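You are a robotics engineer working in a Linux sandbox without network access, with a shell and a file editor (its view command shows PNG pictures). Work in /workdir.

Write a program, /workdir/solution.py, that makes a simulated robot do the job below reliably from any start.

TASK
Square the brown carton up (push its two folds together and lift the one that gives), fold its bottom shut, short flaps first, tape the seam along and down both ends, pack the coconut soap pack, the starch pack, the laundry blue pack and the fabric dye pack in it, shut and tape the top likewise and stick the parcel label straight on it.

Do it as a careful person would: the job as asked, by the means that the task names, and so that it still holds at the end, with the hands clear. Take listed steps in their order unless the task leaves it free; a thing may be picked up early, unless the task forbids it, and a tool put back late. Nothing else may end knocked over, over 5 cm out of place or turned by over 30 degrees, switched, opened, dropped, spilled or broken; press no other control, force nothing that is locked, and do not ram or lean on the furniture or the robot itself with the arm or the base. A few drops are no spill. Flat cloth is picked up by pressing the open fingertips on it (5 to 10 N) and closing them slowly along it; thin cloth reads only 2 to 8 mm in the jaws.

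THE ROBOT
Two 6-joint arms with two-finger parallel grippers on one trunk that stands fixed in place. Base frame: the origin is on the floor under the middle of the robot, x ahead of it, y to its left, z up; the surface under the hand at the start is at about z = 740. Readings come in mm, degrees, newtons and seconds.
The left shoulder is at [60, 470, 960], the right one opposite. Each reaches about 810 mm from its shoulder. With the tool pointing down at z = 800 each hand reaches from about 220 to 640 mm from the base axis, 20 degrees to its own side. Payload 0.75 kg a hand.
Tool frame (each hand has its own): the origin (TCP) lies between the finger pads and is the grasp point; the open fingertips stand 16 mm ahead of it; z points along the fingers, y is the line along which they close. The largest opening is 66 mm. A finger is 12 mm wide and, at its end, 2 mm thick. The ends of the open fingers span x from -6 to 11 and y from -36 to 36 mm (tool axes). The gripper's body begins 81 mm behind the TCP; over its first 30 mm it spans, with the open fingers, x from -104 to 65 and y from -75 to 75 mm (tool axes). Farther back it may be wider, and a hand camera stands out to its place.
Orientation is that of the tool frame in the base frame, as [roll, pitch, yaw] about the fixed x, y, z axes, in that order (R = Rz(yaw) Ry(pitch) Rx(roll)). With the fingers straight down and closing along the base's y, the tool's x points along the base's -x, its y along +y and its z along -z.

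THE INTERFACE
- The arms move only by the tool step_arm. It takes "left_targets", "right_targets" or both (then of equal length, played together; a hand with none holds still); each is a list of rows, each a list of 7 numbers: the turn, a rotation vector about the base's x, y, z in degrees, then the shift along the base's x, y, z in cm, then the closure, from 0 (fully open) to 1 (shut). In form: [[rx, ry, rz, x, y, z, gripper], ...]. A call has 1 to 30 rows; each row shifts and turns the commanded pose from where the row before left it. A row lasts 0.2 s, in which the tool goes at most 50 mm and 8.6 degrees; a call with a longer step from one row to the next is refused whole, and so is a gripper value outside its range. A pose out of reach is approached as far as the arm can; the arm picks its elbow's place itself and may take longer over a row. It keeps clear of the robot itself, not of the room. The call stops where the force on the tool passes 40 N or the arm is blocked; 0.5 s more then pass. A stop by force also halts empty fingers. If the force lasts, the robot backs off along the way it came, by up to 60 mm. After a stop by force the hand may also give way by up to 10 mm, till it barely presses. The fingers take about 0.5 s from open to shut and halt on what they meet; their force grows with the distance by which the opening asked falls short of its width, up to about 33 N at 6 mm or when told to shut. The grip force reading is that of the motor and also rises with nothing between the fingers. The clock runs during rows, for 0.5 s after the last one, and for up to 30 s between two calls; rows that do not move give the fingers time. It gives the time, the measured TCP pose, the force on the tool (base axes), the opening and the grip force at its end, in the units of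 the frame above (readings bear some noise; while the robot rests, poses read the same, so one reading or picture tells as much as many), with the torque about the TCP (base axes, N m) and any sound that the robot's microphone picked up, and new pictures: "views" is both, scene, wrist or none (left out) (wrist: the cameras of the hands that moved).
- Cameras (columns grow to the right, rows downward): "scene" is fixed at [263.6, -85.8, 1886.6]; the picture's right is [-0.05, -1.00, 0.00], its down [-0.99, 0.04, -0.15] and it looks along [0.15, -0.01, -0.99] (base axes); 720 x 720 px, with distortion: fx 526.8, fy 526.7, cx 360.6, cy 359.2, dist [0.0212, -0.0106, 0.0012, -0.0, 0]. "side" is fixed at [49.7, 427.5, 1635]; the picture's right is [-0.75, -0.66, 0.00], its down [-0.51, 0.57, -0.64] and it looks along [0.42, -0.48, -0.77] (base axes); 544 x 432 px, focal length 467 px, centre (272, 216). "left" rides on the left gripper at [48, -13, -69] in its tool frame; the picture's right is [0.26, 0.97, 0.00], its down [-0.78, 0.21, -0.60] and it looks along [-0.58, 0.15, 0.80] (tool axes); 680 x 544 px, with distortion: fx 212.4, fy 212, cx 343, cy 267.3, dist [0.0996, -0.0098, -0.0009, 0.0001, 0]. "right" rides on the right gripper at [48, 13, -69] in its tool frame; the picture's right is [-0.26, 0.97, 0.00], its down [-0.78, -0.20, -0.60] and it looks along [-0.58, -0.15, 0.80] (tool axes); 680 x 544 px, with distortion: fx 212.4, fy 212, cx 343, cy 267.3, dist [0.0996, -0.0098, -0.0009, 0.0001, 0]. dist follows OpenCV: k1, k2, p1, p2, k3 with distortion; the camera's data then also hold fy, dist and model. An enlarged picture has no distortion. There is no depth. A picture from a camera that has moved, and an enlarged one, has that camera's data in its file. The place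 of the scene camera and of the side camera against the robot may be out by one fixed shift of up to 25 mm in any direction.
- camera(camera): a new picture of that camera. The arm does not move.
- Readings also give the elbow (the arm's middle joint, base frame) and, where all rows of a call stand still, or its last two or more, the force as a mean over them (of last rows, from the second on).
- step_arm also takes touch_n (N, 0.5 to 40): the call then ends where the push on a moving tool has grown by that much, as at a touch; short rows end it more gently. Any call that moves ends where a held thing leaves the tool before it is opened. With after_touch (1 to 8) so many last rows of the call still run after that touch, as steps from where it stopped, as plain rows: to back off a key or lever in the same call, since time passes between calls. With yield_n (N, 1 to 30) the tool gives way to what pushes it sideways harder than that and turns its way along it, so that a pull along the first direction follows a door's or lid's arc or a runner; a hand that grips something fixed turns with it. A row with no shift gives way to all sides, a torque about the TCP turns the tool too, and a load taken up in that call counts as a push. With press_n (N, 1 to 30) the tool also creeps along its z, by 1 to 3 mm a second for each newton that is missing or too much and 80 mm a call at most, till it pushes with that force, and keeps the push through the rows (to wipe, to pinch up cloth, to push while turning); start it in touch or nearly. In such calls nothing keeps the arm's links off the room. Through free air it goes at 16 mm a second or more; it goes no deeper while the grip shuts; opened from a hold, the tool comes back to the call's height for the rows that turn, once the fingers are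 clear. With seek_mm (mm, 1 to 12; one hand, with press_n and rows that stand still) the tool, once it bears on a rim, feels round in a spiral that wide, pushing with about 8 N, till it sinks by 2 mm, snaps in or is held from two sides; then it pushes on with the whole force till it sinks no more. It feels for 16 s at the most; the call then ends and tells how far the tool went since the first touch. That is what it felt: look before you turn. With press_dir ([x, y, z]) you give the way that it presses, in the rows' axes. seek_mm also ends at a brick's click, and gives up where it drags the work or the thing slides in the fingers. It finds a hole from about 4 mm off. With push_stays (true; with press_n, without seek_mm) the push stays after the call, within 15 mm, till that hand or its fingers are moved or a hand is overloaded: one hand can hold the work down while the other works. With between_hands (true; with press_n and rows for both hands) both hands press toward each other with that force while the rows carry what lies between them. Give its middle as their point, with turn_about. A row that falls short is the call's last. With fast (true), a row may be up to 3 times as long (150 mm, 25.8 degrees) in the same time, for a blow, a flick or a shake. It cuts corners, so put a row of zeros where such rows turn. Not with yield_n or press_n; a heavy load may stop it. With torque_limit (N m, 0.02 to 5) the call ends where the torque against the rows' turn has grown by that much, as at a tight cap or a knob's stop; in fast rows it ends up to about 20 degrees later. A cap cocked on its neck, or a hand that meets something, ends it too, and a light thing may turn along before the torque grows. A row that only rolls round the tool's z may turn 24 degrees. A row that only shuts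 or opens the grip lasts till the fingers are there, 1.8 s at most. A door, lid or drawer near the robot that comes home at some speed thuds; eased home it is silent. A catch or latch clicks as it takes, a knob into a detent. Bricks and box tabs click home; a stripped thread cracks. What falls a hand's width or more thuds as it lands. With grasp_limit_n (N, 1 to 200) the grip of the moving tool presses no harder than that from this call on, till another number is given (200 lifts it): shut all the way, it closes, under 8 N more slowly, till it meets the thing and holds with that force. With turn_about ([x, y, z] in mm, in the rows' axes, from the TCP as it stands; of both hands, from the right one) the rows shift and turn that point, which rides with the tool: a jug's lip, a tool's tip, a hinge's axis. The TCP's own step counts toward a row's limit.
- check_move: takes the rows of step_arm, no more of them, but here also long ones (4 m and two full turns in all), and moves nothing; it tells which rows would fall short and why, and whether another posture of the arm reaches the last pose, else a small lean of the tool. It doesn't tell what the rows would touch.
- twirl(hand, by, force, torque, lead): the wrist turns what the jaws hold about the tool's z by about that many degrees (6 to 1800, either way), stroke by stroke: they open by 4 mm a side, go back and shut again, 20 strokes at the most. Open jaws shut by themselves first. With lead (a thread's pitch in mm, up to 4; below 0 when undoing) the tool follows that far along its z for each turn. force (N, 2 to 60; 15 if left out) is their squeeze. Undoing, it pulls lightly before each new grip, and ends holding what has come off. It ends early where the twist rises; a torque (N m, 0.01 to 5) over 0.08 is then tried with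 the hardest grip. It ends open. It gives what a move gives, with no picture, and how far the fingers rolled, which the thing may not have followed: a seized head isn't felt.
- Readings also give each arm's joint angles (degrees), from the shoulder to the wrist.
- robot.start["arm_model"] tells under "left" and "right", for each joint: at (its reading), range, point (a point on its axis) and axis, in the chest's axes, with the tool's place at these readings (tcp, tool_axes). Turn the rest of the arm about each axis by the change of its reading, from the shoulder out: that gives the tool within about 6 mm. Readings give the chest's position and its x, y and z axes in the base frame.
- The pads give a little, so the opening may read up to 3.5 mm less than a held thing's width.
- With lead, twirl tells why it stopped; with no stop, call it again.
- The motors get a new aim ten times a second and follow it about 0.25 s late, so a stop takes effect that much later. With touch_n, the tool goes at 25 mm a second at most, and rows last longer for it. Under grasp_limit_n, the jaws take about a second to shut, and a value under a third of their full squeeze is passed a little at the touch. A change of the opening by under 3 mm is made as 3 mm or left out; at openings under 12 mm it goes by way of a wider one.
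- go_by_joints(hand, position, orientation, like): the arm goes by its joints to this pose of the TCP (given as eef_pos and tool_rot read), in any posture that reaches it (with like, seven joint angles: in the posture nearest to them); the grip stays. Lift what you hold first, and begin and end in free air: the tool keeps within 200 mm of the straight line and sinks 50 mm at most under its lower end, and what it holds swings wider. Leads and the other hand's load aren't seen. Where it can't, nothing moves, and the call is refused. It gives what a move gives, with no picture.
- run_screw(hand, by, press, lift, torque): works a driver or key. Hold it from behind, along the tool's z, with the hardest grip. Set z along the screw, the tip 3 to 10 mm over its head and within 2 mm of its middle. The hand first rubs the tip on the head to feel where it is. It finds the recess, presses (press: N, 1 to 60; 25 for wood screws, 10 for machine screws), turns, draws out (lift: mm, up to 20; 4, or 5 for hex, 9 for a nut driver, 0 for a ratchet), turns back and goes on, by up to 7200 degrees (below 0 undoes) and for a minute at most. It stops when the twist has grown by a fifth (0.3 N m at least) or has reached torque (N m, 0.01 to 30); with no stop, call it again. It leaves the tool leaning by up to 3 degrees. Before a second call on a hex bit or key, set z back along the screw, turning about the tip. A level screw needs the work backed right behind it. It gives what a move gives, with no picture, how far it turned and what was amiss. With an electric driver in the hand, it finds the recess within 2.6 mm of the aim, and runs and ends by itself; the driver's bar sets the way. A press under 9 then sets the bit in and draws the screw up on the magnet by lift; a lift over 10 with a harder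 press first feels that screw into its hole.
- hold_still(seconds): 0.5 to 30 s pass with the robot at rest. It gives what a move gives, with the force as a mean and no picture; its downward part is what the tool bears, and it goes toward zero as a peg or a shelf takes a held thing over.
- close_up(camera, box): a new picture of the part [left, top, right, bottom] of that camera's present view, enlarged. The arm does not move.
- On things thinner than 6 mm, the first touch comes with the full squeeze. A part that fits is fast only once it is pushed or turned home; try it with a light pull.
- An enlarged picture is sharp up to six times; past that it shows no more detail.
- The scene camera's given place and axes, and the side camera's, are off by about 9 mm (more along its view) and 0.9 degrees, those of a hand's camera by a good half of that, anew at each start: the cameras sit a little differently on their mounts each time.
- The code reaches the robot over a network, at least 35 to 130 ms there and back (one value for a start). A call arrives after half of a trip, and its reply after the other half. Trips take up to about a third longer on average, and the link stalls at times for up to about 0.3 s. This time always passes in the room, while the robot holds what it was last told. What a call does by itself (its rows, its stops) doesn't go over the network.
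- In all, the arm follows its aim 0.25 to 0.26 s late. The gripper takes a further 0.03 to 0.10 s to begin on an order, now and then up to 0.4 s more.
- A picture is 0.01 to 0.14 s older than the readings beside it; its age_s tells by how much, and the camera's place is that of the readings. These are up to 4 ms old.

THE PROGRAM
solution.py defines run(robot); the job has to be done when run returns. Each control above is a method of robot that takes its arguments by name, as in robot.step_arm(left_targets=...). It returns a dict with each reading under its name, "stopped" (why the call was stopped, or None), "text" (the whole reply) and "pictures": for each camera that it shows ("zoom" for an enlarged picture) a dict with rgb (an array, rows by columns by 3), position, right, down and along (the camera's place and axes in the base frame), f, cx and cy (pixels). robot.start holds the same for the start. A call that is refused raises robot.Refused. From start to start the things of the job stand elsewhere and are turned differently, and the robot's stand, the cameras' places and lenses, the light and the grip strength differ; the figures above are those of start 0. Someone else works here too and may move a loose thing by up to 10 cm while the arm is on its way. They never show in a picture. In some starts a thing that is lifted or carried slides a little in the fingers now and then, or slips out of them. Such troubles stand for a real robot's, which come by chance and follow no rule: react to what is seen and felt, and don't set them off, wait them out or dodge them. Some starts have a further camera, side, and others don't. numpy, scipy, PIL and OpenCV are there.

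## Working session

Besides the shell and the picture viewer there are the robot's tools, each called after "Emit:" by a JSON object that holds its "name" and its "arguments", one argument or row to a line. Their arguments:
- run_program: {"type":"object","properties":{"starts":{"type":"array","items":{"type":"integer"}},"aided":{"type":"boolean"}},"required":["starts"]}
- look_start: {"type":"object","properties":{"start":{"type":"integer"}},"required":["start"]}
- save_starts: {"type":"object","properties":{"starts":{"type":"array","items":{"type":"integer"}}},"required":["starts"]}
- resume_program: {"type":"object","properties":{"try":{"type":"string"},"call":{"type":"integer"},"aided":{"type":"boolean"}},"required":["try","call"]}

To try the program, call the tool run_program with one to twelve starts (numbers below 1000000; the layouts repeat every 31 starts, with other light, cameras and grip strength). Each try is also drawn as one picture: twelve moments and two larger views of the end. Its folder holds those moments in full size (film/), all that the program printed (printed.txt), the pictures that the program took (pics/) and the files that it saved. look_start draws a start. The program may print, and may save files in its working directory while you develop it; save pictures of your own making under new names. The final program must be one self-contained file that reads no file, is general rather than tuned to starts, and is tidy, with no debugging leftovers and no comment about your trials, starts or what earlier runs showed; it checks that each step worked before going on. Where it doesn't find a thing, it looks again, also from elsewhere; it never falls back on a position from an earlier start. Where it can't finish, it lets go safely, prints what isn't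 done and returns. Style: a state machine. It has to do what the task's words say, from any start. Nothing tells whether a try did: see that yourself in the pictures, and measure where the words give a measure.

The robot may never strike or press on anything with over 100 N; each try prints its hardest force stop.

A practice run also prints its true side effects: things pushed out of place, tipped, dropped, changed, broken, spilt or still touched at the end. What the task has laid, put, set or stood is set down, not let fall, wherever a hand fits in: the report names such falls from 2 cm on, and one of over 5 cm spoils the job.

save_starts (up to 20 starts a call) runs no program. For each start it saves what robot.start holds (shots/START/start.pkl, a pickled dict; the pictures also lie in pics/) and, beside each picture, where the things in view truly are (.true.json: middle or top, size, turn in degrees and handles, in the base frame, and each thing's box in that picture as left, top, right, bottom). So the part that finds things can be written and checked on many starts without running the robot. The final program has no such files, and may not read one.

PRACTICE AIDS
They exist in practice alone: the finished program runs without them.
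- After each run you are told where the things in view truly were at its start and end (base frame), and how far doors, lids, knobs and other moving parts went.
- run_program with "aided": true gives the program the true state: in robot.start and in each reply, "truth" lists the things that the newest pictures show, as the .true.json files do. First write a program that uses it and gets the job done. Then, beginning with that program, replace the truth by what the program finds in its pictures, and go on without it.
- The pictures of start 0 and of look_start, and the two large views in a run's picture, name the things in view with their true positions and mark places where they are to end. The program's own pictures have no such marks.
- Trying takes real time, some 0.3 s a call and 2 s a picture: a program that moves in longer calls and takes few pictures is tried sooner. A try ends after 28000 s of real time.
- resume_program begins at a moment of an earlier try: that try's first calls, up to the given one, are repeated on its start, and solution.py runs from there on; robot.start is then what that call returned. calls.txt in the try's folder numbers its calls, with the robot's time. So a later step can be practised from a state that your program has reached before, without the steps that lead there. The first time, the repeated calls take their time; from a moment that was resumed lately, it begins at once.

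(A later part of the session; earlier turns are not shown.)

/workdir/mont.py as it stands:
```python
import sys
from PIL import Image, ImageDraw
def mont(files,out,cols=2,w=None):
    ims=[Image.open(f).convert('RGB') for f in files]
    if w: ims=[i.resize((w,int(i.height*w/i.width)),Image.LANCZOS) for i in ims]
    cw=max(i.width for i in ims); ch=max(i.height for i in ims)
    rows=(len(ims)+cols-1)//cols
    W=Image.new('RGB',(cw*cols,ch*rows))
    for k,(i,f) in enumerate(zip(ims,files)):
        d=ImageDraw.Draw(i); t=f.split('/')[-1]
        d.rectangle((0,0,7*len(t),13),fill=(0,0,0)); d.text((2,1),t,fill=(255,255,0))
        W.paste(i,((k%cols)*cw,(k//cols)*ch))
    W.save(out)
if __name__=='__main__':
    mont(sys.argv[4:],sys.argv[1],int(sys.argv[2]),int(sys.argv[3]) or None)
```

View /workdir/v/a.png

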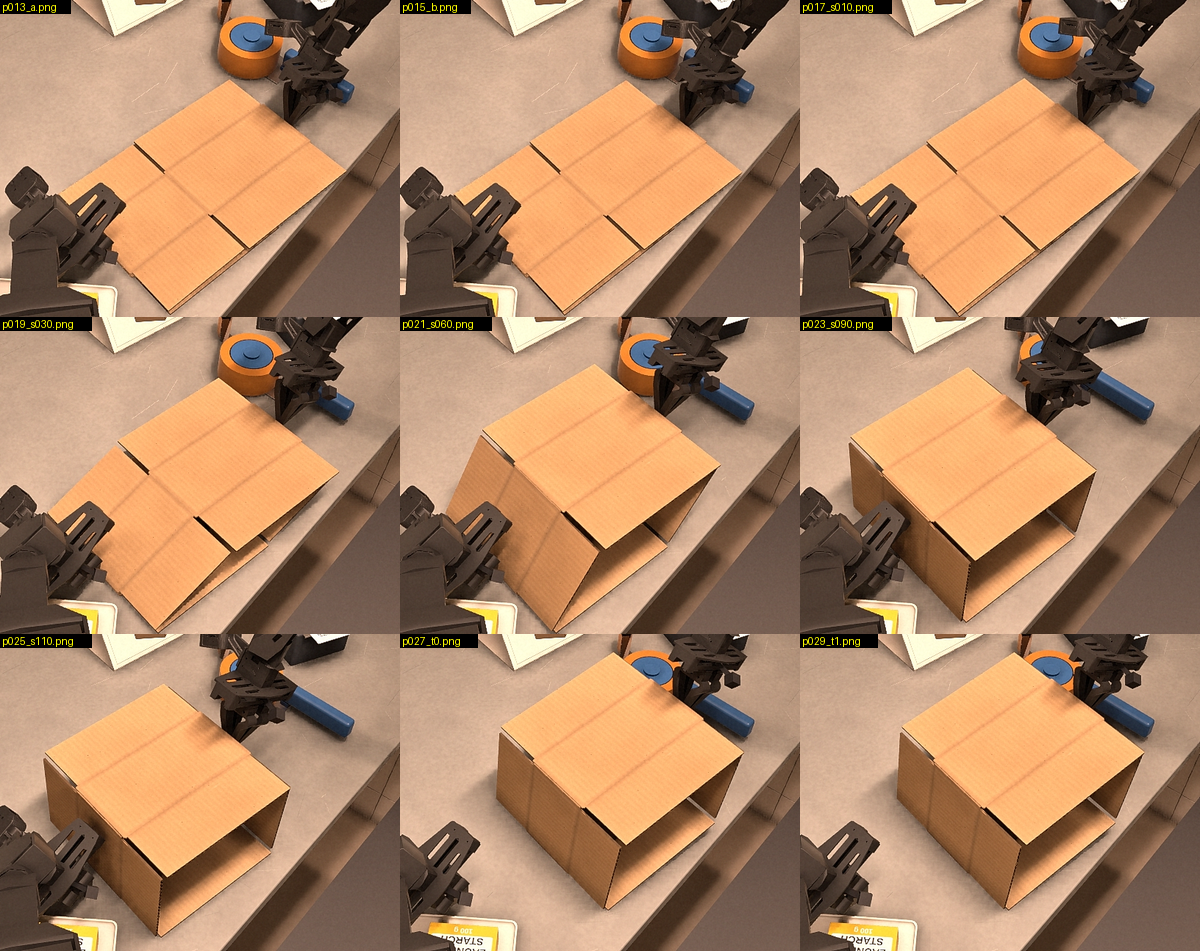

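```bash
cd /workdir && cat dev/lib1.py && cat dev/e6.py && cat mk.py show.sh
```

```text
import numpy as np, cv2, pickle, time, re
from PIL import Image
from scipy.spatial.transform import Rotation as Rot
np.set_printoptions(precision=1,suppress=True,linewidth=160)
def log(*a):
    with open('log.txt','a') as f: print(*a,file=f)
def V(*a): return np.array(a,float)
def unit(v): v=np.asarray(v,float); return v/np.linalg.norm(v)
def rv(x): return Rot.from_rotvec(x,degrees=True).as_matrix()
def rot(axis,deg): return rv(unit(axis)*deg)
def rpy(a): return Rot.from_euler('xyz',a,degrees=True).as_matrix()
def sin(a): return np.sin(np.radians(a))
def cos(a): return np.cos(np.radians(a))
def frame(z,y):
    z=unit(z); y=np.asarray(y,float); y=unit(y-z*(y@z)); return np.stack([np.cross(y,z),y,z],1)
DOWN=frame([0,0,-1],[0,1,0])
X,Y,Z=np.eye(3)
def Rz(a): c,s=cos(a),sin(a); return np.array([[c,-s,0],[s,c,0],[0,0,1]])
def Ry(a): c,s=cos(a),sin(a); return np.array([[c,0,s],[0,1,0],[-s,0,c]])
SH={'left':V(60,470,960),'right':V(60,-470,960)}; SG={'left':-1,'right':1}
LO=V(-175,-104,2,-175,-105,-175); HI=V(175,70,178,175,126,175)
L1,L2,L3,A1=305.94,300.0,199.7,11.31
FR=V(.2,1.1,.5,.22,.23,.28)
CAL={0:{'left':([0.74,-0.12,-0.33,-0.81,0.89,1.56],[4.85,4.07,-0.92]),'right':([-0.92,0.23,-0.4,1.79,-1.38,-0.37],[-8.46,1.43,0.32])},
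 4:{'left':([1.45,0.98,-1.46,-4.44,-2.69,1.37],[-14.58,1.23,-0.88]),'right':([-0.33,0.38,-0.41,0.21,2.49,-1.48],[4.45,1.76,0.08])},
 15:{'left':([-0.13,0.07,-0.28,1.43,2.52,0.66],[9.3,6.28,2.04]),'right':([0.65,0.07,-0.07,-2.56,0.3,2.55],[-1,3.64,-1.36])}}
def fk(h,q):
    s=SG[h]; B=Rz(s*q[0]); F=B@Ry(q[1]+q[2]); R=F@Rz(s*q[3])@Ry(q[4])@Rz(s*q[5])
    return SH[h]+(B@Ry(q[1]+A1))[:,2]*L1+F[:,2]*L2+R[:,2]*L3,R
def wrap(a): return (a+180)%360-180
def iks(h,p,R):
    s=SG[h]; w=p-R[:,2]*L3-SH[h]; d=np.linalg.norm(w)
    if d>L1+L2-1: return []
    q1=np.degrees(np.arctan2(w[1],w[0])); a=np.degrees(np.arctan2(np.hypot(w[0],w[1]),w[2]))
    b=np.degrees(np.arccos((L1*L1+d*d-L2*L2)/(2*L1*d))); e=np.degrees(np.arccos((d*d-L1*L1-L2*L2)/(2*L1*L2)))
    q2=a-b-A1; q3=e+A1; M=(Rz(q1)@Ry(q2+q3)).T@R
    q5=np.degrees(np.arccos(np.clip(M[2,2],-1,1))); q4=np.degrees(np.arctan2(M[1,2],M[0,2])); q6=np.degrees(np.arctan2(M[2,1],-M[2,0]))
    return [V(s*q1,q2,q3,s*q4,q5,s*q6),V(s*q1,q2,q3,wrap(s*q4+180),-q5,wrap(s*q6+180))]
def margin(q): return min((q-LO).min(),(HI-q).min())
def ik(h,p,R,near):
    c=iks(h,p,R)
    if not c: return None
    for q in c: q[[3,5]]=near[[3,5]]+wrap(q[[3,5]]-near[[3,5]])
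    return min(c,key=lambda q:np.abs(q-near).sum())
def sag(h,q):
    s=SG[h]; F=Rz(s*q[0])@Ry(q[1]+q[2]); t=np.cross(fk(h,q)[1][:,2],-Z); f=sin(q[1]+q[2])
    return V(0,1.2*sin(q[1]+A1)+.55*f,.4*f,.55*s*t@F[:,2],.15*t@(F@Rz(s*q[3]))[:,1],0)
def ang(A,B): return np.degrees(Rot.from_matrix(A@B.T).magnitude())
class Arm:
    def __init__(s,h,cal):
        s.h=h; s.off=V(*cal[0]); s.base=V(*cal[1]); s.side=np.zeros(6); s.trim=np.zeros(6); s.g=0.
    def true(s,q): p,R=fk(s.h,q+s.off); return p+s.base,R
    def solve(s,p,R,near):
        q=ik(s.h,p-s.base,R,near+s.off); return None if q is None else q-s.off
    def sync(s,cmd,q): s.cmd=cmd; s.aim=q.copy(); s.trim=np.zeros(6); s.side=np.clip((ik(s.h,*cmd,q)+sag(s.h,q)-q)/FR,-1,1); s.trim=ik(s.h,*cmd,q)+sag(s.h,q)-q-s.side*FR
class Bot:
    def __init__(s,robot,start=0,state=None):
        s.r=robot; s.last=robot.start; s.n=0; s.truth={}; s.take(robot.start); s.A={h:Arm(h,CAL[start][h]) for h in SH}; s.states={}
        if state:
            s.n=state[0]
            for h in SH: s.A[h].__dict__.update(state[1][h])
            return
        for h,a in s.A.items():
            p=V(350,-450*SG[h],1080)
            s.last=robot.go_by_joints(hand=h,position=list(p),orientation=[180,0,180]); s.n+=1; a.sync((p,DOWN),s.q(h)); a.trim*=0
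    def take(s,r):
        if r.get('truth'): s.truth={t['name'].replace('brown carton','c'):t for t in r['truth']}
    def mark(s):
        s.states[s.n]=(s.n,{h:pickle.loads(pickle.dumps(a.__dict__)) for h,a in s.A.items()}); pickle.dump(s.states,open('states.pkl','wb'))
    def read(s,h): return V(*s.last[h+'_eef_pos']), rpy(s.last[h+'_tool_rot'])
    def q(s,h):
        q=np.array(s.last[h+'_joint angles'])[[0,1,3,4,5,6]]; return q
    def pose(s,h): return s.A[h].true(s.q(h))
    def aim(s,h): return s.A[h].true(s.A[h].aim)
    def force(s,h): return V(*s.last[h+'_contact_force'])
    def go(s,left=None,right=None,v=25,w=6,**kw):
        W={h:([x] if isinstance(x,tuple) else list(x)) for h,x in (('left',left),('right',right)) if x is not None}
        W={h:[tuple(q)+(None,)*(3-len(q)) for q in x] for h,x in W.items()}
        m=max(len(x) for x in W.values()); counts=np.ones(m,int); full={}
        for h in W:
            W[h]+=[(None,None,None)]*(m-len(W[h])); p,R=s.aim(h); g=s.A[h].g; full[h]=[(p,R,g)]
            for i,(p2,R2,g2) in enumerate(W[h]):
                p2=p if p2 is None else np.asarray(p2,float); R2=R if R2 is None else R2; g=g if g2 is None else g2
                counts[i]=max(counts[i],np.ceil(np.linalg.norm(p2-p)/v-1e-6),np.ceil(ang(R2,R)/w-1e-6))
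                p,R=p2,R2; full[h].append((p,R,g))
        paths={}
        for h in W:
            paths[h]=[]; q=s.A[h].aim
            for (p,R,_),(p2,R2,g),n in zip(full[h],full[h][1:],counts):
                r=Rot.from_matrix(R2@R.T).as_rotvec(degrees=True)
                for k in range(1,n+1):
                    q=s.A[h].solve(p+(p2-p)*k/n,rv(r*k/n)@R,q); assert q is not None and margin(q)>0,('path',h,p2,q)
                    paths[h].append((q,g))
        return s.play(paths,**kw)
    def goj(s,left=None,right=None,v=35,w=7,**kw):
        T={h:tuple(x)+(None,)*(4-len(x)) for h,x in (('left',left),('right',right)) if x is not None}; Q={}
        for h,(p,R,g,near) in T.items():
            a=s.A[h]; c=[q-a.off for q in iks(h,p-a.base,R)]; assert any(margin(q)>0 for q in c),('unreachable',h,p,c)
            Q[h]=(a.aim,min([q for q in c if margin(q)>0],key=lambda q:np.abs(q-(a.aim if near is None else near)).sum()))
        n=int(max(np.abs(b-a).max() for a,b in Q.values())/10)+1
        while True:
            P={h:[fk(h,a+(b-a)*k/n) for k in range(n+1)] for h,(a,b) in Q.items()}
            if all(np.linalg.norm(b[0]-a[0])<v and ang(b[1],a[1])<w for p in P.values() for a,b in zip(p,p[1:])): break
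            n+=1
        return s.play({h:[(a+(b-a)*k/n,s.A[h].g if T[h][2] is None else T[h][2]) for k in range(1,n+1)] for h,(a,b) in Q.items()},**kw)
    def settle(s,*hs,tol=1.2,n=3):
        for i in range(n):
            todo=[h for h in hs if np.linalg.norm(s.pose(h)[0]-s.aim(h)[0])>tol]
            if not todo: break
            for h in todo:
                a=s.A[h]; e=a.aim-s.q(h); big=np.abs(e)>.1; same=np.sign(e)==np.sign(a.side)
                a.trim+=e*big*np.where(same,1,.7); a.side=np.where(big,np.sign(e),a.side)
            s.play({h:[(s.A[h].aim,s.A[h].g)] for h in todo})
    def play(s,paths,say=True,**kw):
        rows={h:[] for h in paths}; hist={}
        for h,P in paths.items():
            a=s.A[h]; side=a.side; aim=a.aim; hist[h]=[(a.cmd,aim,side,a.g)]
            for q,g in P:
                side=np.clip(side+(q-aim)/.15,-1,1); aim=q
                hist[h].append((fk(h,np.clip(q-sag(h,q)+FR*side+a.trim,LO,HI)),q,side,g))
        N=len(P); H={h:[hist[h][0]] for h in paths}
        for k in range(1,N+1):
            m=max(int(max(np.linalg.norm(x[k][0][0]-x[k-1][0][0])/49,ang(x[k][0][1],x[k-1][0][1])/8.5))+1 for x in hist.values())
            for h,x in hist.items():
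                (p,R),(p2,R2)=x[k-1][0],x[k][0]; r=Rot.from_matrix(R2@R.T).as_rotvec(degrees=True)
                for j in range(1,m+1):
                    rows[h].append([float(y) for y in (*r/m,*(p2-p)/10/m,x[k][3])]); H[h].append(((p+(p2-p)*j/m,rv(r*j/m)@R),x[k-1][1]+(x[k][1]-x[k-1][1])*j/m,*x[k][2:]))
        N=len(rows[h]); views=kw.pop('views',None)
        for i in range(0,N,30):
            a={h+'_targets':rows[h][i:i+30] for h in paths}
            if views and i+30>=N: a['views']=views
            s.last=s.r.step_arm(**a,**kw); s.n+=1; s.take(s.last)
            for h in paths: a=s.A[h]; a.cmd,a.aim,a.side,a.g=H[h][min(i+30,N)]
            odd={k:v for k,v in s.last.items() if not k.startswith(('left_','right_','chest','stopped','stops so')) and 'allow a turn' not in k and k not in('t','text','pictures','truth')}
            if odd: log('  NOTE',odd)
            st=s.last['stopped']
            if st or any('out of reach' in k for k in odd):
                log('  STOP',st)
                for h in paths:
                    a=s.A[h]; p=s.read(h)[0]
                    if st and 'now the measured' in st: a.cmd=s.read(h); a.aim=s.q(h); a.side=np.zeros(6); continue
                    best=None; P=H[h][i:i+31]
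                    for x,y in zip(P,P[1:]):
                        a0=x[0][0]; d=y[0][0]-a0; f=np.clip((p-a0)@d/max(d@d,1e-9),0,1); e=np.linalg.norm(a0+f*d-p)
                        if best is None or e<best[0]: best=(e,(a0+f*d,x[0][1] if f<.5 else y[0][1]),x[1]+f*(y[1]-x[1]),y[2])
                    a.cmd,a.aim,a.side=best[1:]
                break
        if say: s.say(paths)
        s.mark()
        return s.last
    def say(s,hs=('left','right')):
        for h in hs:
            p,R=s.pose(h); p2,R2=s.aim(h)
            log(f"#{s.n} t{s.last['t']:.0f} {h[0]} p{p.round().astype(int)} e{p-p2} er{ang(R,R2):.1f} F{s.force(h).round().astype(int)} g{s.last[h+'_grip_width']} q{s.q(h).round().astype(int)}")
    def wait(s,t): s.last=s.r.hold_still(seconds=t); s.n+=1; s.take(s.last); s.mark()
    def pic(s,cam,name=None,box=None):
        r=s.r.camera(camera=cam) if box is None else s.r.close_up(camera=cam,box=[int(x) for x in box]); s.n+=1; s.mark()
        p=r['pictures'][cam if box is None else 'zoom']; s.take(r)
        if name:
            name=f'p{s.n:03d}_{name}'
            Image.fromarray(p['rgb']).save(name+'.png'); pickle.dump(({k:v for k,v in p.items() if k!='rgb'},{k:v for k,v in s.last.items() if k!='pictures'},r.get('truth')),open(name+'.pkl','wb'))
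        return p
    def tell(s,*names):
        t=s.truth
        log('   TRUTH',' '.join(f"{k[2:].replace(' bottom','B').replace(' top','T').replace(' flap','').replace(' wall','W')}={v['now']:.0f}" for k,v in sorted(t.items()) if 'now' in v),*[(n,[int(x) for x in t[n]['centre']],t[n].get('yaw'),t[n].get('tilt')) for n in ('c',)+names if n in t])
def project(c,P):
    P=np.atleast_2d(P)-c['position']; d=P@c['along']; x=P@c['right']/d; y=P@c['down']/d
    if 'dist' in c:
        k1,k2,p1,p2,k3=c['dist']; r2=x*x+y*y; f=1+r2*(k1+r2*(k2+r2*k3))
        x,y=x*f+2*p1*x*y+p2*(r2+2*x*x),y*f+p1*(r2+2*y*y)+2*p2*x*y
    return np.stack([c['cx']+c['f']*x,c['cy']+c.get('fy',c['f'])*y],1)
def boxat(c,P,half):
    u,v=project(c,P)[0]; H,W=c['rgb'].shape[:2]; hv=half*H/W
    u=np.clip(u,half,W-half); v=np.clip(v,hv,H-hv)
    return [u-half,v-hv,u+half,v+hv]
def tip(p,R,g=None,y=0): return (p-R[:,2]*16-R[:,1]*y,R,g)
SIDE0={'position':V(49.7,427.5,1635.0),'right':V(-0.7482,-0.6634,0.0),'down':V(-0.5094,0.5745,-0.6407),'along':V(0.425,-0.4794,-0.7678),'f':466.8,'cx':272.0,'cy':216.0,'rgb':np.zeros((432,544,1))}
SCENE0={'position':V(263.6,-85.8,1886.6),'right':V(-0.0453,-0.999,0.0),'down':V(-0.9874,0.0448,-0.1515),'along':V(0.1513,-0.0069,-0.9885),'f':526.8,'cx':360.6,'cy':359.2,'rgb':np.zeros((720,720,1))}
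STATE=None
def run(robot):
    c={t['name']:t for t in robot.start['truth']}['brown carton']
    b=Bot(robot); C=V(*c['centre']); C[2]=740; u=Rz(c['yaw'])@X; w=np.cross(Z,u)
    P=lambda a,z,s=0: C+u*a+Z*z+w*s
    def look(n): b.pic('side',n,boxat(SIDE0,P(60,60),130)); b.tell()
    tl=lambda a: frame(-Z*cos(a)+u*sin(a),-u)
    RL=tl(28); RR=tl(-28)
    b.goj(left=tip(P(-118,100),RL,1.0),right=tip(P(275,100),RR,1.0))
    b.go(left=tip(P(-118,15),RL),right=tip(P(275,15),RR),v=15); b.settle('left','right')
    b.go(left=tip(P(-118,-2),RL),right=tip(P(275,3),RR),v=5); b.settle('right')
    b.go(right=tip(P(256,3),RR),v=5); look('a')
    b.go(right=tip(P(246,3),RR),v=5); look('b')
    for a in (10,30,60,90,110):
        b.go(right=tip(P(100+135*cos(a),135*sin(a)-10),RR),v=10); look(f's{a:03d}')
    b.go(left=tip(P(-160,30),RL),right=tip(P(200,130),RR),v=10); look('t0')
    b.wait(5); look('t1')
"""mk.py exp.py [run call]: builds solution.py from lib + experiment (+ saved arm state for a resume)"""
import sys,pickle,base64,glob
src=open('dev/lib1.py').read()
if len(sys.argv)>2:
    st=pickle.load(open(glob.glob(f'runs/{sys.argv[2]}*/states.pkl')[0],'rb'))[int(sys.argv[3])]
    src+=f"import base64\nSTATE=pickle.loads(base64.b64decode({base64.b64encode(pickle.dumps(st))!r}))\n"
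open('solution.py','w').write(src+open(sys.argv[1]).read())
R=$(/workdir/last.sh); date +%T; echo $R; cat $R/log.txt; python3 /workdir/mont.py /workdir/v/a.png ${1:-4} ${2:-400} $R/p[0-9]*.png
```

```bash
cd /workdir && ls . runs runs/009_start0 shots/0 shots/0/pics && cat shots/0/pics/*scene*.true.json | head -c 6000
```

```text
.:
dev
last.sh
mk.py
mont.py
pics
runs
shots
show.sh
solution.py
start0
v

runs:
003_start0
004_start0
005_start0
006_start0
007_start0
007_start31
008_start0
008_start15
008_start4
009_start0

runs/009_start0:
calls.txt
film
film.png
log.txt
p013_a.pkl
p013_a.png
p015_b.pkl
p015_b.png
p017_s010.pkl
p017_s010.png
p019_s030.pkl
p019_s030.png
p021_s060.pkl
p021_s060.png
p023_s090.pkl
p023_s090.png
p025_s110.pkl
p025_s110.png
p027_t0.pkl
p027_t0.png
p029_t1.pkl
p029_t1.png
pics
printed.txt
solution.py
states.pkl

shots/0:
pics
start.pkl

shots/0/pics:
000_left.json
000_left.png
000_left.true.json
000_right.json
000_right.png
000_right.true.json
000_scene.json
000_scene.png
000_scene.true.json
000_side.json
000_side.png
000_side.true.json
{"time_s": 0.0, "things": [{"name": "brown carton", "centre": [407.0, -59.0, 742.0], "size": [220.0, 101.0, 4.0], "yaw": -99.0, "tilt": 0, "foot_top_z": [740.0, 743.0]}, {"name": "coconut soap pack", "centre": [347.0, 238.0, 762.0], "size": [95.0, 52.0, 36.0], "yaw": 37.0, "tilt": 0, "foot_top_z": [744.0, 780.0], "box": [173, 390, 224, 433]}, {"name": "brown carton inside", "top": [363.0, -53.0, 818.0], "size": [208.0, 138.0], "yaw": -99.0}, {"name": "starch pack", "centre": [400.0, 168.0, 761.0], "size": [90.0, 50.0, 34.0], "yaw": 37.0, "tilt": 0, "foot_top_z": [744.0, 778.0], "box": [213, 357, 257, 405]}, {"name": "laundry blue pack", "centre": [449.0, 315.0, 759.0], "size": [70.0, 46.0, 30.0], "yaw": 37.0, "tilt":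 0, "foot_top_z": [744.0, 774.0], "box": [164, 342, 182, 377]}, {"name": "fabric dye pack", "centre": [502.0, 245.0, 758.0], "size": [80.0, 48.0, 28.0], "yaw": 37.0, "tilt": 0, "foot_top_z": [744.0, 772.0], "box": [176, 313, 219, 357]}, {"name": "parcel label", "centre": [483.0, -575.0, 815.0], "size": [76.0, 114.0, 0.0], "yaw": -115.0, "tilt": 0, "foot_top_z": [814.0, 816.0], "box": [561, 295, 614, 359]}, {"name": "goods tray", "centre": [425.0, 241.0, 745.0], "size": [190.0, 265.0, 10.0], "yaw": -53.0, "tilt": 0, "foot_top_z": [740.0, 750.0], "box": [135, 300, 271, 447]}, {"name": "brown carton back bottom flap", "centre": [296.0, -194.0, 751.0], "handles": [[261.0, -225.0, 751.0]], "moves": "turns", "axis": [-0.15, -0.99, 0.0], "pivot": [334.0, -200.0, 751.0], "now": 0.0, "shut_open": [90.0, 0.0], "box": [353, 402, 413, 444]}, {"name": "brown carton back wall", "centre": [384.0, -208.0, 751.0], "moves": "turns", "axis": [-0.99, 0.15, 0.0], "pivot": [367.0, -316.0, 749.0], "now": 178.0, "shut_open": [90.0, 0.0], "box": [358, 354, 462, 412]}, {"name": "brown carton front bottom flap", "centre": [319.0, -46.0, 742.0], "handles": [[295.0, -6.0, 742.0]], "moves": "turns", "axis": [0.15, 0.99, 0.0], "pivot": [357.0, -52.0, 742.0], "now": 0.0, "shut_open": [90.0, 0.0], "box": [283, 422, 354, 437]}, {"name": "brown carton left bottom flap", "centre": [328.0, -12.0, 748.0], "handles": [[295.0, -31.0, 749.0]], "moves": "turns", "axis": [-0.15, -0.99, 0.03], "pivot": [366.0, -18.0, 748.0], "now": 0.0, "shut_open": [90.0, 0.0], "box": [282, 391, 351, 434]}, {"name": "brown carton left wall", "centre": [412.0, -25.0, 748.0], "moves": "turns", "axis": [-0.99, 0.15, 0.0], "pivot": [401.0, -99.0, 749.0], "now": 2.0, "shut_open": [90.0, 0.0], "box": [286, 348, 361, 396]}, {"name": "brown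 carton back top flap", "centre": [472.0, -221.0, 751.0], "handles": [[501.0, -226.0, 751.0]], "moves": "turns", "axis": [0.15, 0.99, 0.0], "pivot": [434.0, -215.0, 751.0], "now": 0.0, "shut_open": [90.0, 0.0], "box": [362, 321, 464, 366]}, {"name": "brown carton front top flap", "centre": [495.0, -73.0, 742.0], "handles": [[524.0, -77.0, 742.0]], "moves": "turns", "axis": [-0.15, -0.99, 0.0], "pivot": [457.0, -67.0, 742.0], "now": 0.0, "shut_open": [90.0, 0.0], "box": [299, 313, 366, 354]}, {"name": "brown carton left top flap", "centre": [496.0, -38.0, 748.0], "handles": [[526.0, -42.0, 748.0]], "moves": "turns", "axis": [0.15, 0.99, -0.03], "pivot": [458.0, -32.0, 748.0], "now": 0.0, "shut_open": [90.0, 0.0], "box": [294, 314, 363, 355]}]}
```

View /workdir/runs/009_start0/film.png

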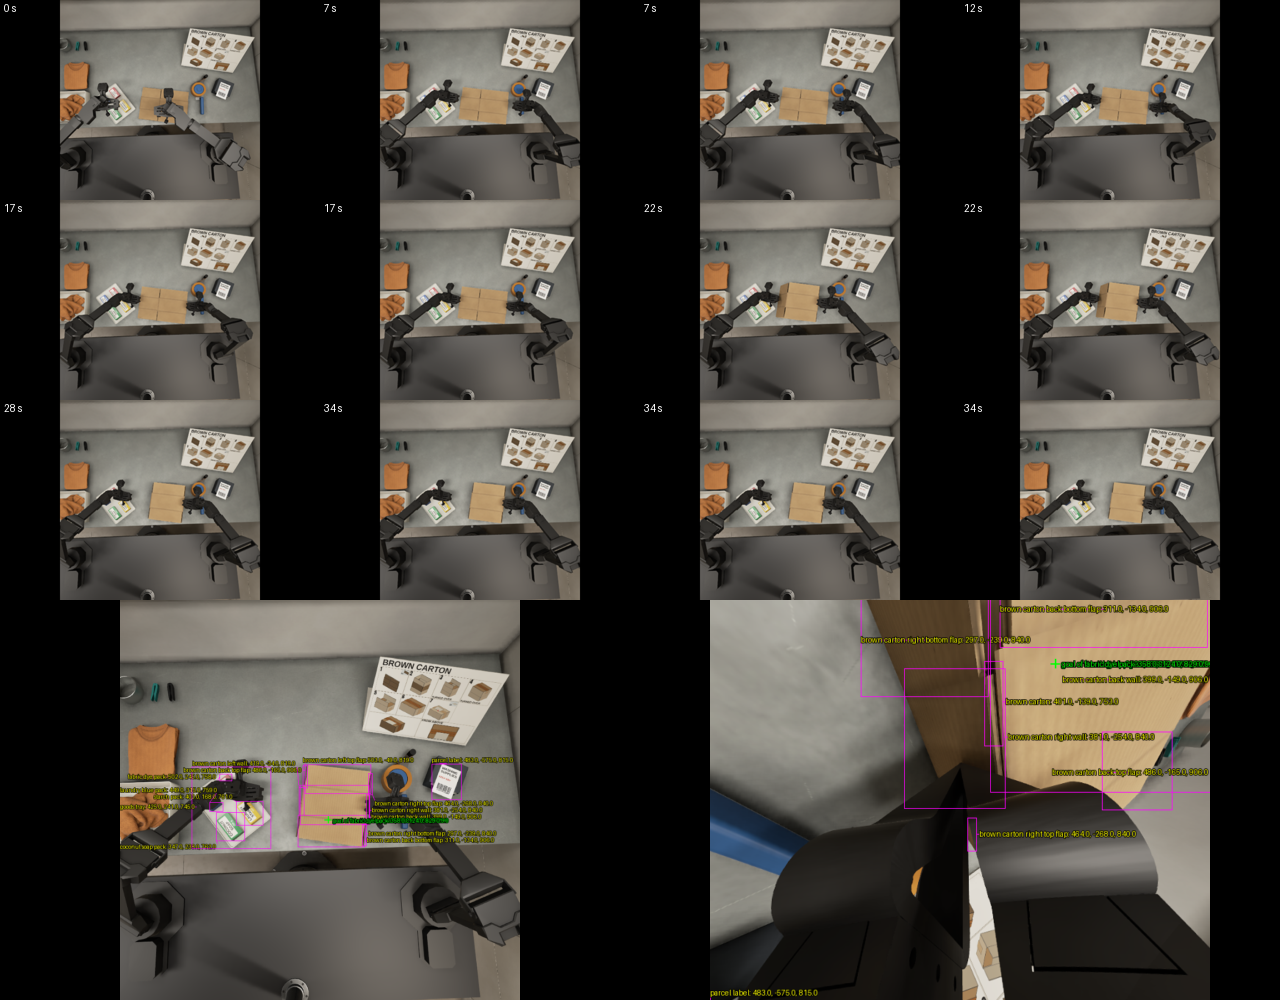

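```bash
cd /workdir && cat runs/009_start0/log.txt; cat runs/009_start0/calls.txt; ls v pics
```

```text
#3 t7 l p[427  64 855] e[ 0.4 -1.2  1. ] er0.2 F[-9  8  2] g0.0 q[39 36 81 31 51 13]
#3 t7 r p[ 362 -338  852] e[-1.1 -0.3 -1.7] er0.6 F[2 0 4] g0.0 q[  8   7 131  40  44 -15]
#4 t8 l p[425  65 767] e[-2.1 -0.2 -2. ] er0.5 F[-6  6  4] g0.0 q[40 45 83 37 42  5]
#4 t8 r p[ 360 -338  767] e[-2.8  0.3 -1.7] er0.6 F[ 0 -1  3] g0.0 q[  8  22 133  58  33 -37]
#5 t9 l p[428  66 767] e[ 1.7  1.  -1.9] er0.4 F[ 7 -6 -6] g0.0 q[39 45 83 38 42  4]
#5 t9 r p[ 365 -337  772] e[2.6 0.6 3.1] er0.7 F[-1 -1 -6] g0.0 q[  8  21 132  58  33 -36]
#6 t10 l p[427  64 769] e[ 0.4 -0.6  0.1] er0.3 F[10 -7 -7] g0.0 q[39 45 83 37 42  5]
#6 t10 r p[ 360 -337  766] e[-3.2  1.2 -3.1] er0.8 F[0 0 2] g0.0 q[  8  22 133  58  33 -37]
#7 t11 r p[ 362 -338  769] e[-0.8  0.3  0.2] er0.2 F[ 8  1 -7] g0.0 q[  8  22 133  58  33 -37]
#8 t12 l p[429  62 756] e[ 2.  -3.4  4.3] er1.0 F[-8  6  4] g0.0 q[40 47 82 38 40  3]
#8 t12 r p[ 361 -339  756] e[-1.8 -0.6 -1.5] er0.5 F[-7 -2  6] g0.0 q[  8  24 132  60  32 -40]
#9 t13 r p[ 364 -336  759] e[0.8 1.6 2.1] er0.5 F[ 0 -1 -6] g0.0 q[  8  24 132  61  32 -41]
#10 t14 r p[ 364 -338  756] e[ 1.1 -0.  -1.3] er0.4 F[-2 -1  5] g0.0 q[  8  24 132  62  31 -41]
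#11 t15 r p[ 362 -337  759] e[-0.4  0.7  1.5] er0.3 F[ 0  1 -8] g0.0 q[  8  24 132  60  32 -40]
#12 t16 r p[ 366 -321  756] e[ 0.7 -2.2 -0.7] er0.3 F[-9 -6  6] g0.0 q[ 11  25 131  62  31 -38]
   TRUTH backB=0 backT=0 backW=178 frontB=0 frontT=0 leftB=0 leftT=0 leftW=2 ('c', [407, -57, 742], -99.0, 0)
#14 t17 r p[ 370 -316  756] e[ 2.8 -6.4 -0.9] er0.8 F[-11 -12   9] g0.0 q[ 12  25 130  62  30 -36]
   TRUTH backB=0 backT=0 backW=178 frontB=0 frontT=0 leftB=0 leftT=0 leftW=2 ('c', [412, -52, 742], -99.0, 0)
#16 t19 r p[ 372 -310  763] e[  2.3 -13.4  -4.3] er1.3 F[ -6 -19  -9] g0.0 q[ 14  24 129  58  30 -30]
   TRUTH backB=0 backT=0 backW=178 frontB=0 frontT=0 leftB=0 leftT=0 leftW=2 ('c', [415, -47, 744], -99.0, 1)
#18 t20 r p[ 378 -298  812] e[  6.4 -16.9   0. ] er1.5 F[ -7 -23  -3] g0.0 q[ 16  16 128  47  34 -16]
   TRUTH backB=0 backT=0 backW=156 frontB=1 frontT=0 leftB=0 leftT=0 leftW=24 rightB=-0 ('c', [418, -45, 742], -99.0, 0)
#20 t22 r p[ 385 -235  873] e[ 5.3 -2.8 12.2] er1.5 F[-5 -8  0] g0.0 q[ 25  11 120  37  40   5]
   TRUTH backB=0 backT=0 backW=119 frontB=1 frontT=0 leftB=0 leftT=0 leftW=61 rightB=-0 ('c', [418, -44, 743], -99.0, 0)
#22 t25 r p[ 396 -187  873] e[  6.2 -21.9  -6.4] er2.2 F[-17 -32   6] g0.0 q[ 32  16 110  29  42  19]
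   TRUTH backB=0 backT=0 backW=92 frontT=0 leftB=0 leftT=0 leftW=88 rightB=-0 rightT=-0 ('c', [419, -64, 742], -99.0, 0)
  STOP stopped in row 3 (right hand): the force on the tool passed its limit at 42 N (the readings are from after the stop); the commanded pose is now the measured one
#24 t26 r p[ 401 -182  873] e[0. 0. 0.] er0.0 F[9 4 4] g0.0 q[ 32  17 109  28  42  20]
   TRUTH backB=0 backT=0 backW=91 leftB=0 leftT=0 leftW=89 rightB=-0 rightT=-0 rightW=89 ('c', [425, -63, 742], -99.0, 0)
#26 t28 l p[451 122 790] e[18.3 15.2  5.8] er2.6 F[11 -7 -8] g0.0 q[32 40 89 37 43  0]
#26 t28 r p[ 376 -264  895] e[ 1.4 -0.  10.8] er1.5 F[10  5 -4] g0.0 q[ 20   5 123  36  44   3]
   TRUTH backB=0 backT=0 backW=100 leftB=0 leftT=0 leftW=80 rightB=-0 rightT=-0 ('c', [402, -138, 753], -100.0, 6)
   TRUTH backB=0 backT=0 backW=100 leftB=0 leftT=0 leftW=80 rightB=-0 rightT=-0 ('c', [401, -139, 753], -100.0, 6)
1 1.5 s go_by_joints
2 3.2 s go_by_joints
3 6.6 s step_arm
4 8.4 s step_arm
5 9.2 s step_arm
6 10.0 s step_arm
7 10.8 s step_arm
8 12.2 s step_arm
9 12.9 s step_arm
10 13.9 s step_arm
11 14.9 s step_arm
12 16.2 s step_arm
13 16.3 s close_up
14 17.4 s step_arm
15 17.5 s close_up
16 18.6 s step_arm
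17 18.6 s close_up
18 20.3 s step_arm
19 20.4 s close_up
20 22.5 s step_arm
21 22.5 s close_up
22 24.6 s step_arm
23 24.7 s close_up
24 25.8 s step_arm
25 25.9 s close_up
26 28.4 s step_arm
27 28.4 s close_up
28 34.1 s hold_still
29 34.2 s close_up
pics:

v:
a.png
all0.png
all1.png
all2.png
b.png
cal.pkl
fleft00.png
fleft01.png
fleft02.png
fleft03.png
fleft04.png
fleft05.png
fleft06.png
fleft07.png
fleft08.png
fleft09.png
fleft10.png
fleft11.png
fleft12.png
fleft13.png
fleft14.png
fleft15.png
fright00.png
fright01.png
fright02.png
fright03.png
fright04.png
fright05.png
fright06.png
fright07.png
fright08.png
fright09.png
fright10.png
fright11.png
fright12.png
fright13.png
fright14.png
fright15.png
h0.png
h1.png
h2.png
r008_start0.png
r008_start15.png
r008_start4.png
```

```bash
cd /workdir && ls runs/003_start0 runs/004_start0 runs/005_start0 runs/006_start0 runs/007_start0 | head -150; cat runs/009_start0/printed.txt | head -30
```

```text
runs/003_start0:
calls.txt
film
film.png
pics
printed.txt
solution.py
z_c1.png
z_c2.png
z_c3.png
z_card.png
z_carton.png
z_gun.png
z_label.png

runs/004_start0:
a0.pkl
a0.png
a1.pkl
a1.png
b0.pkl
b0.png
b1.pkl
b1.png
b2.pkl
b2.png
b3.pkl
b3.png
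b4.pkl
b4.png
c0.pkl
c0.png
c1.pkl
c1.png
c2.pkl
c2.png
c3.pkl
c3.png
c4.pkl
c4.png
calls.txt
film
film.png
pics
printed.txt
solution.py

runs/005_start0:
calls.txt
film
film.png
h0.pkl
h0.png
h1.pkl
h1.png
h2.pkl
h2.png
pics
printed.txt
solution.py

runs/006_start0:
calls.txt
film
film.png
log.txt
pics
printed.txt
s0.pkl
s0.png
s010.pkl
s010.png
s030.pkl
s030.png
s060.pkl
s060.png
s090.pkl
s090.png
s1.pkl
s1.png
s110.pkl
s110.png
s2.pkl
s2.png
solution.py
t0.pkl
t0.png
t1.pkl
t1.png

runs/007_start0:
D.pkl
calls.txt
film
film.png
log.txt
pics
printed.txt
solution.py
```

View /workdir/runs/003_start0/z_gun.png

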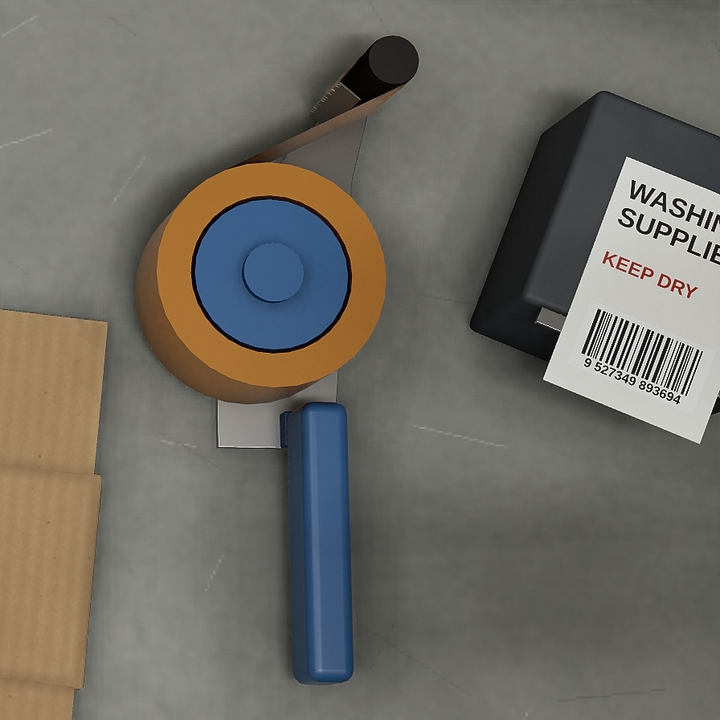

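View /workdir/runs/003_start0/z_card.png

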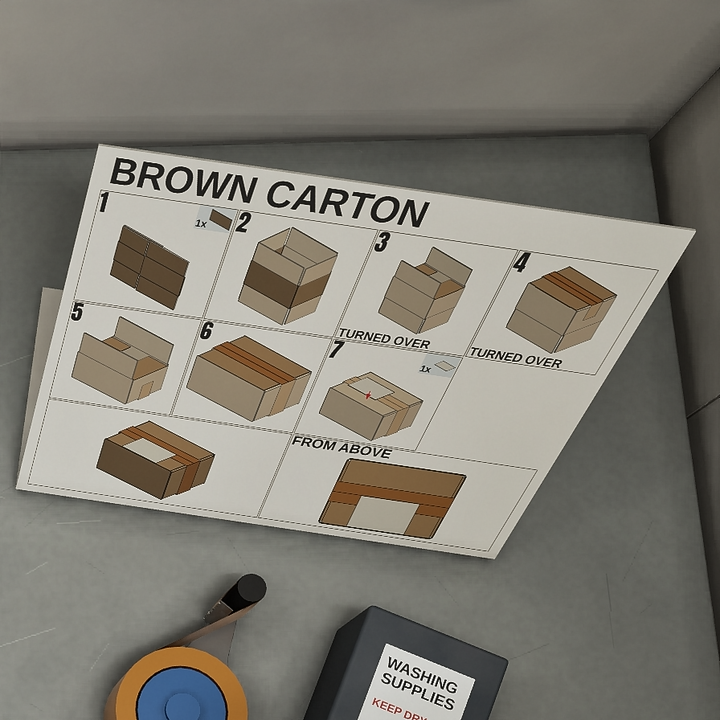

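```bash
cd /workdir && python3 mont.py v/a.png 3 520 runs/004_start0/[abc]?.png && ls runs/004_start0/[abc]?.png
```

```text
runs/004_start0/a0.png
runs/004_start0/a1.png
runs/004_start0/b0.png
runs/004_start0/b1.png
runs/004_start0/b2.png
runs/004_start0/b3.png
runs/004_start0/b4.png
runs/004_start0/c0.png
runs/004_start0/c1.png
runs/004_start0/c2.png
runs/004_start0/c3.png
runs/004_start0/c4.png
```

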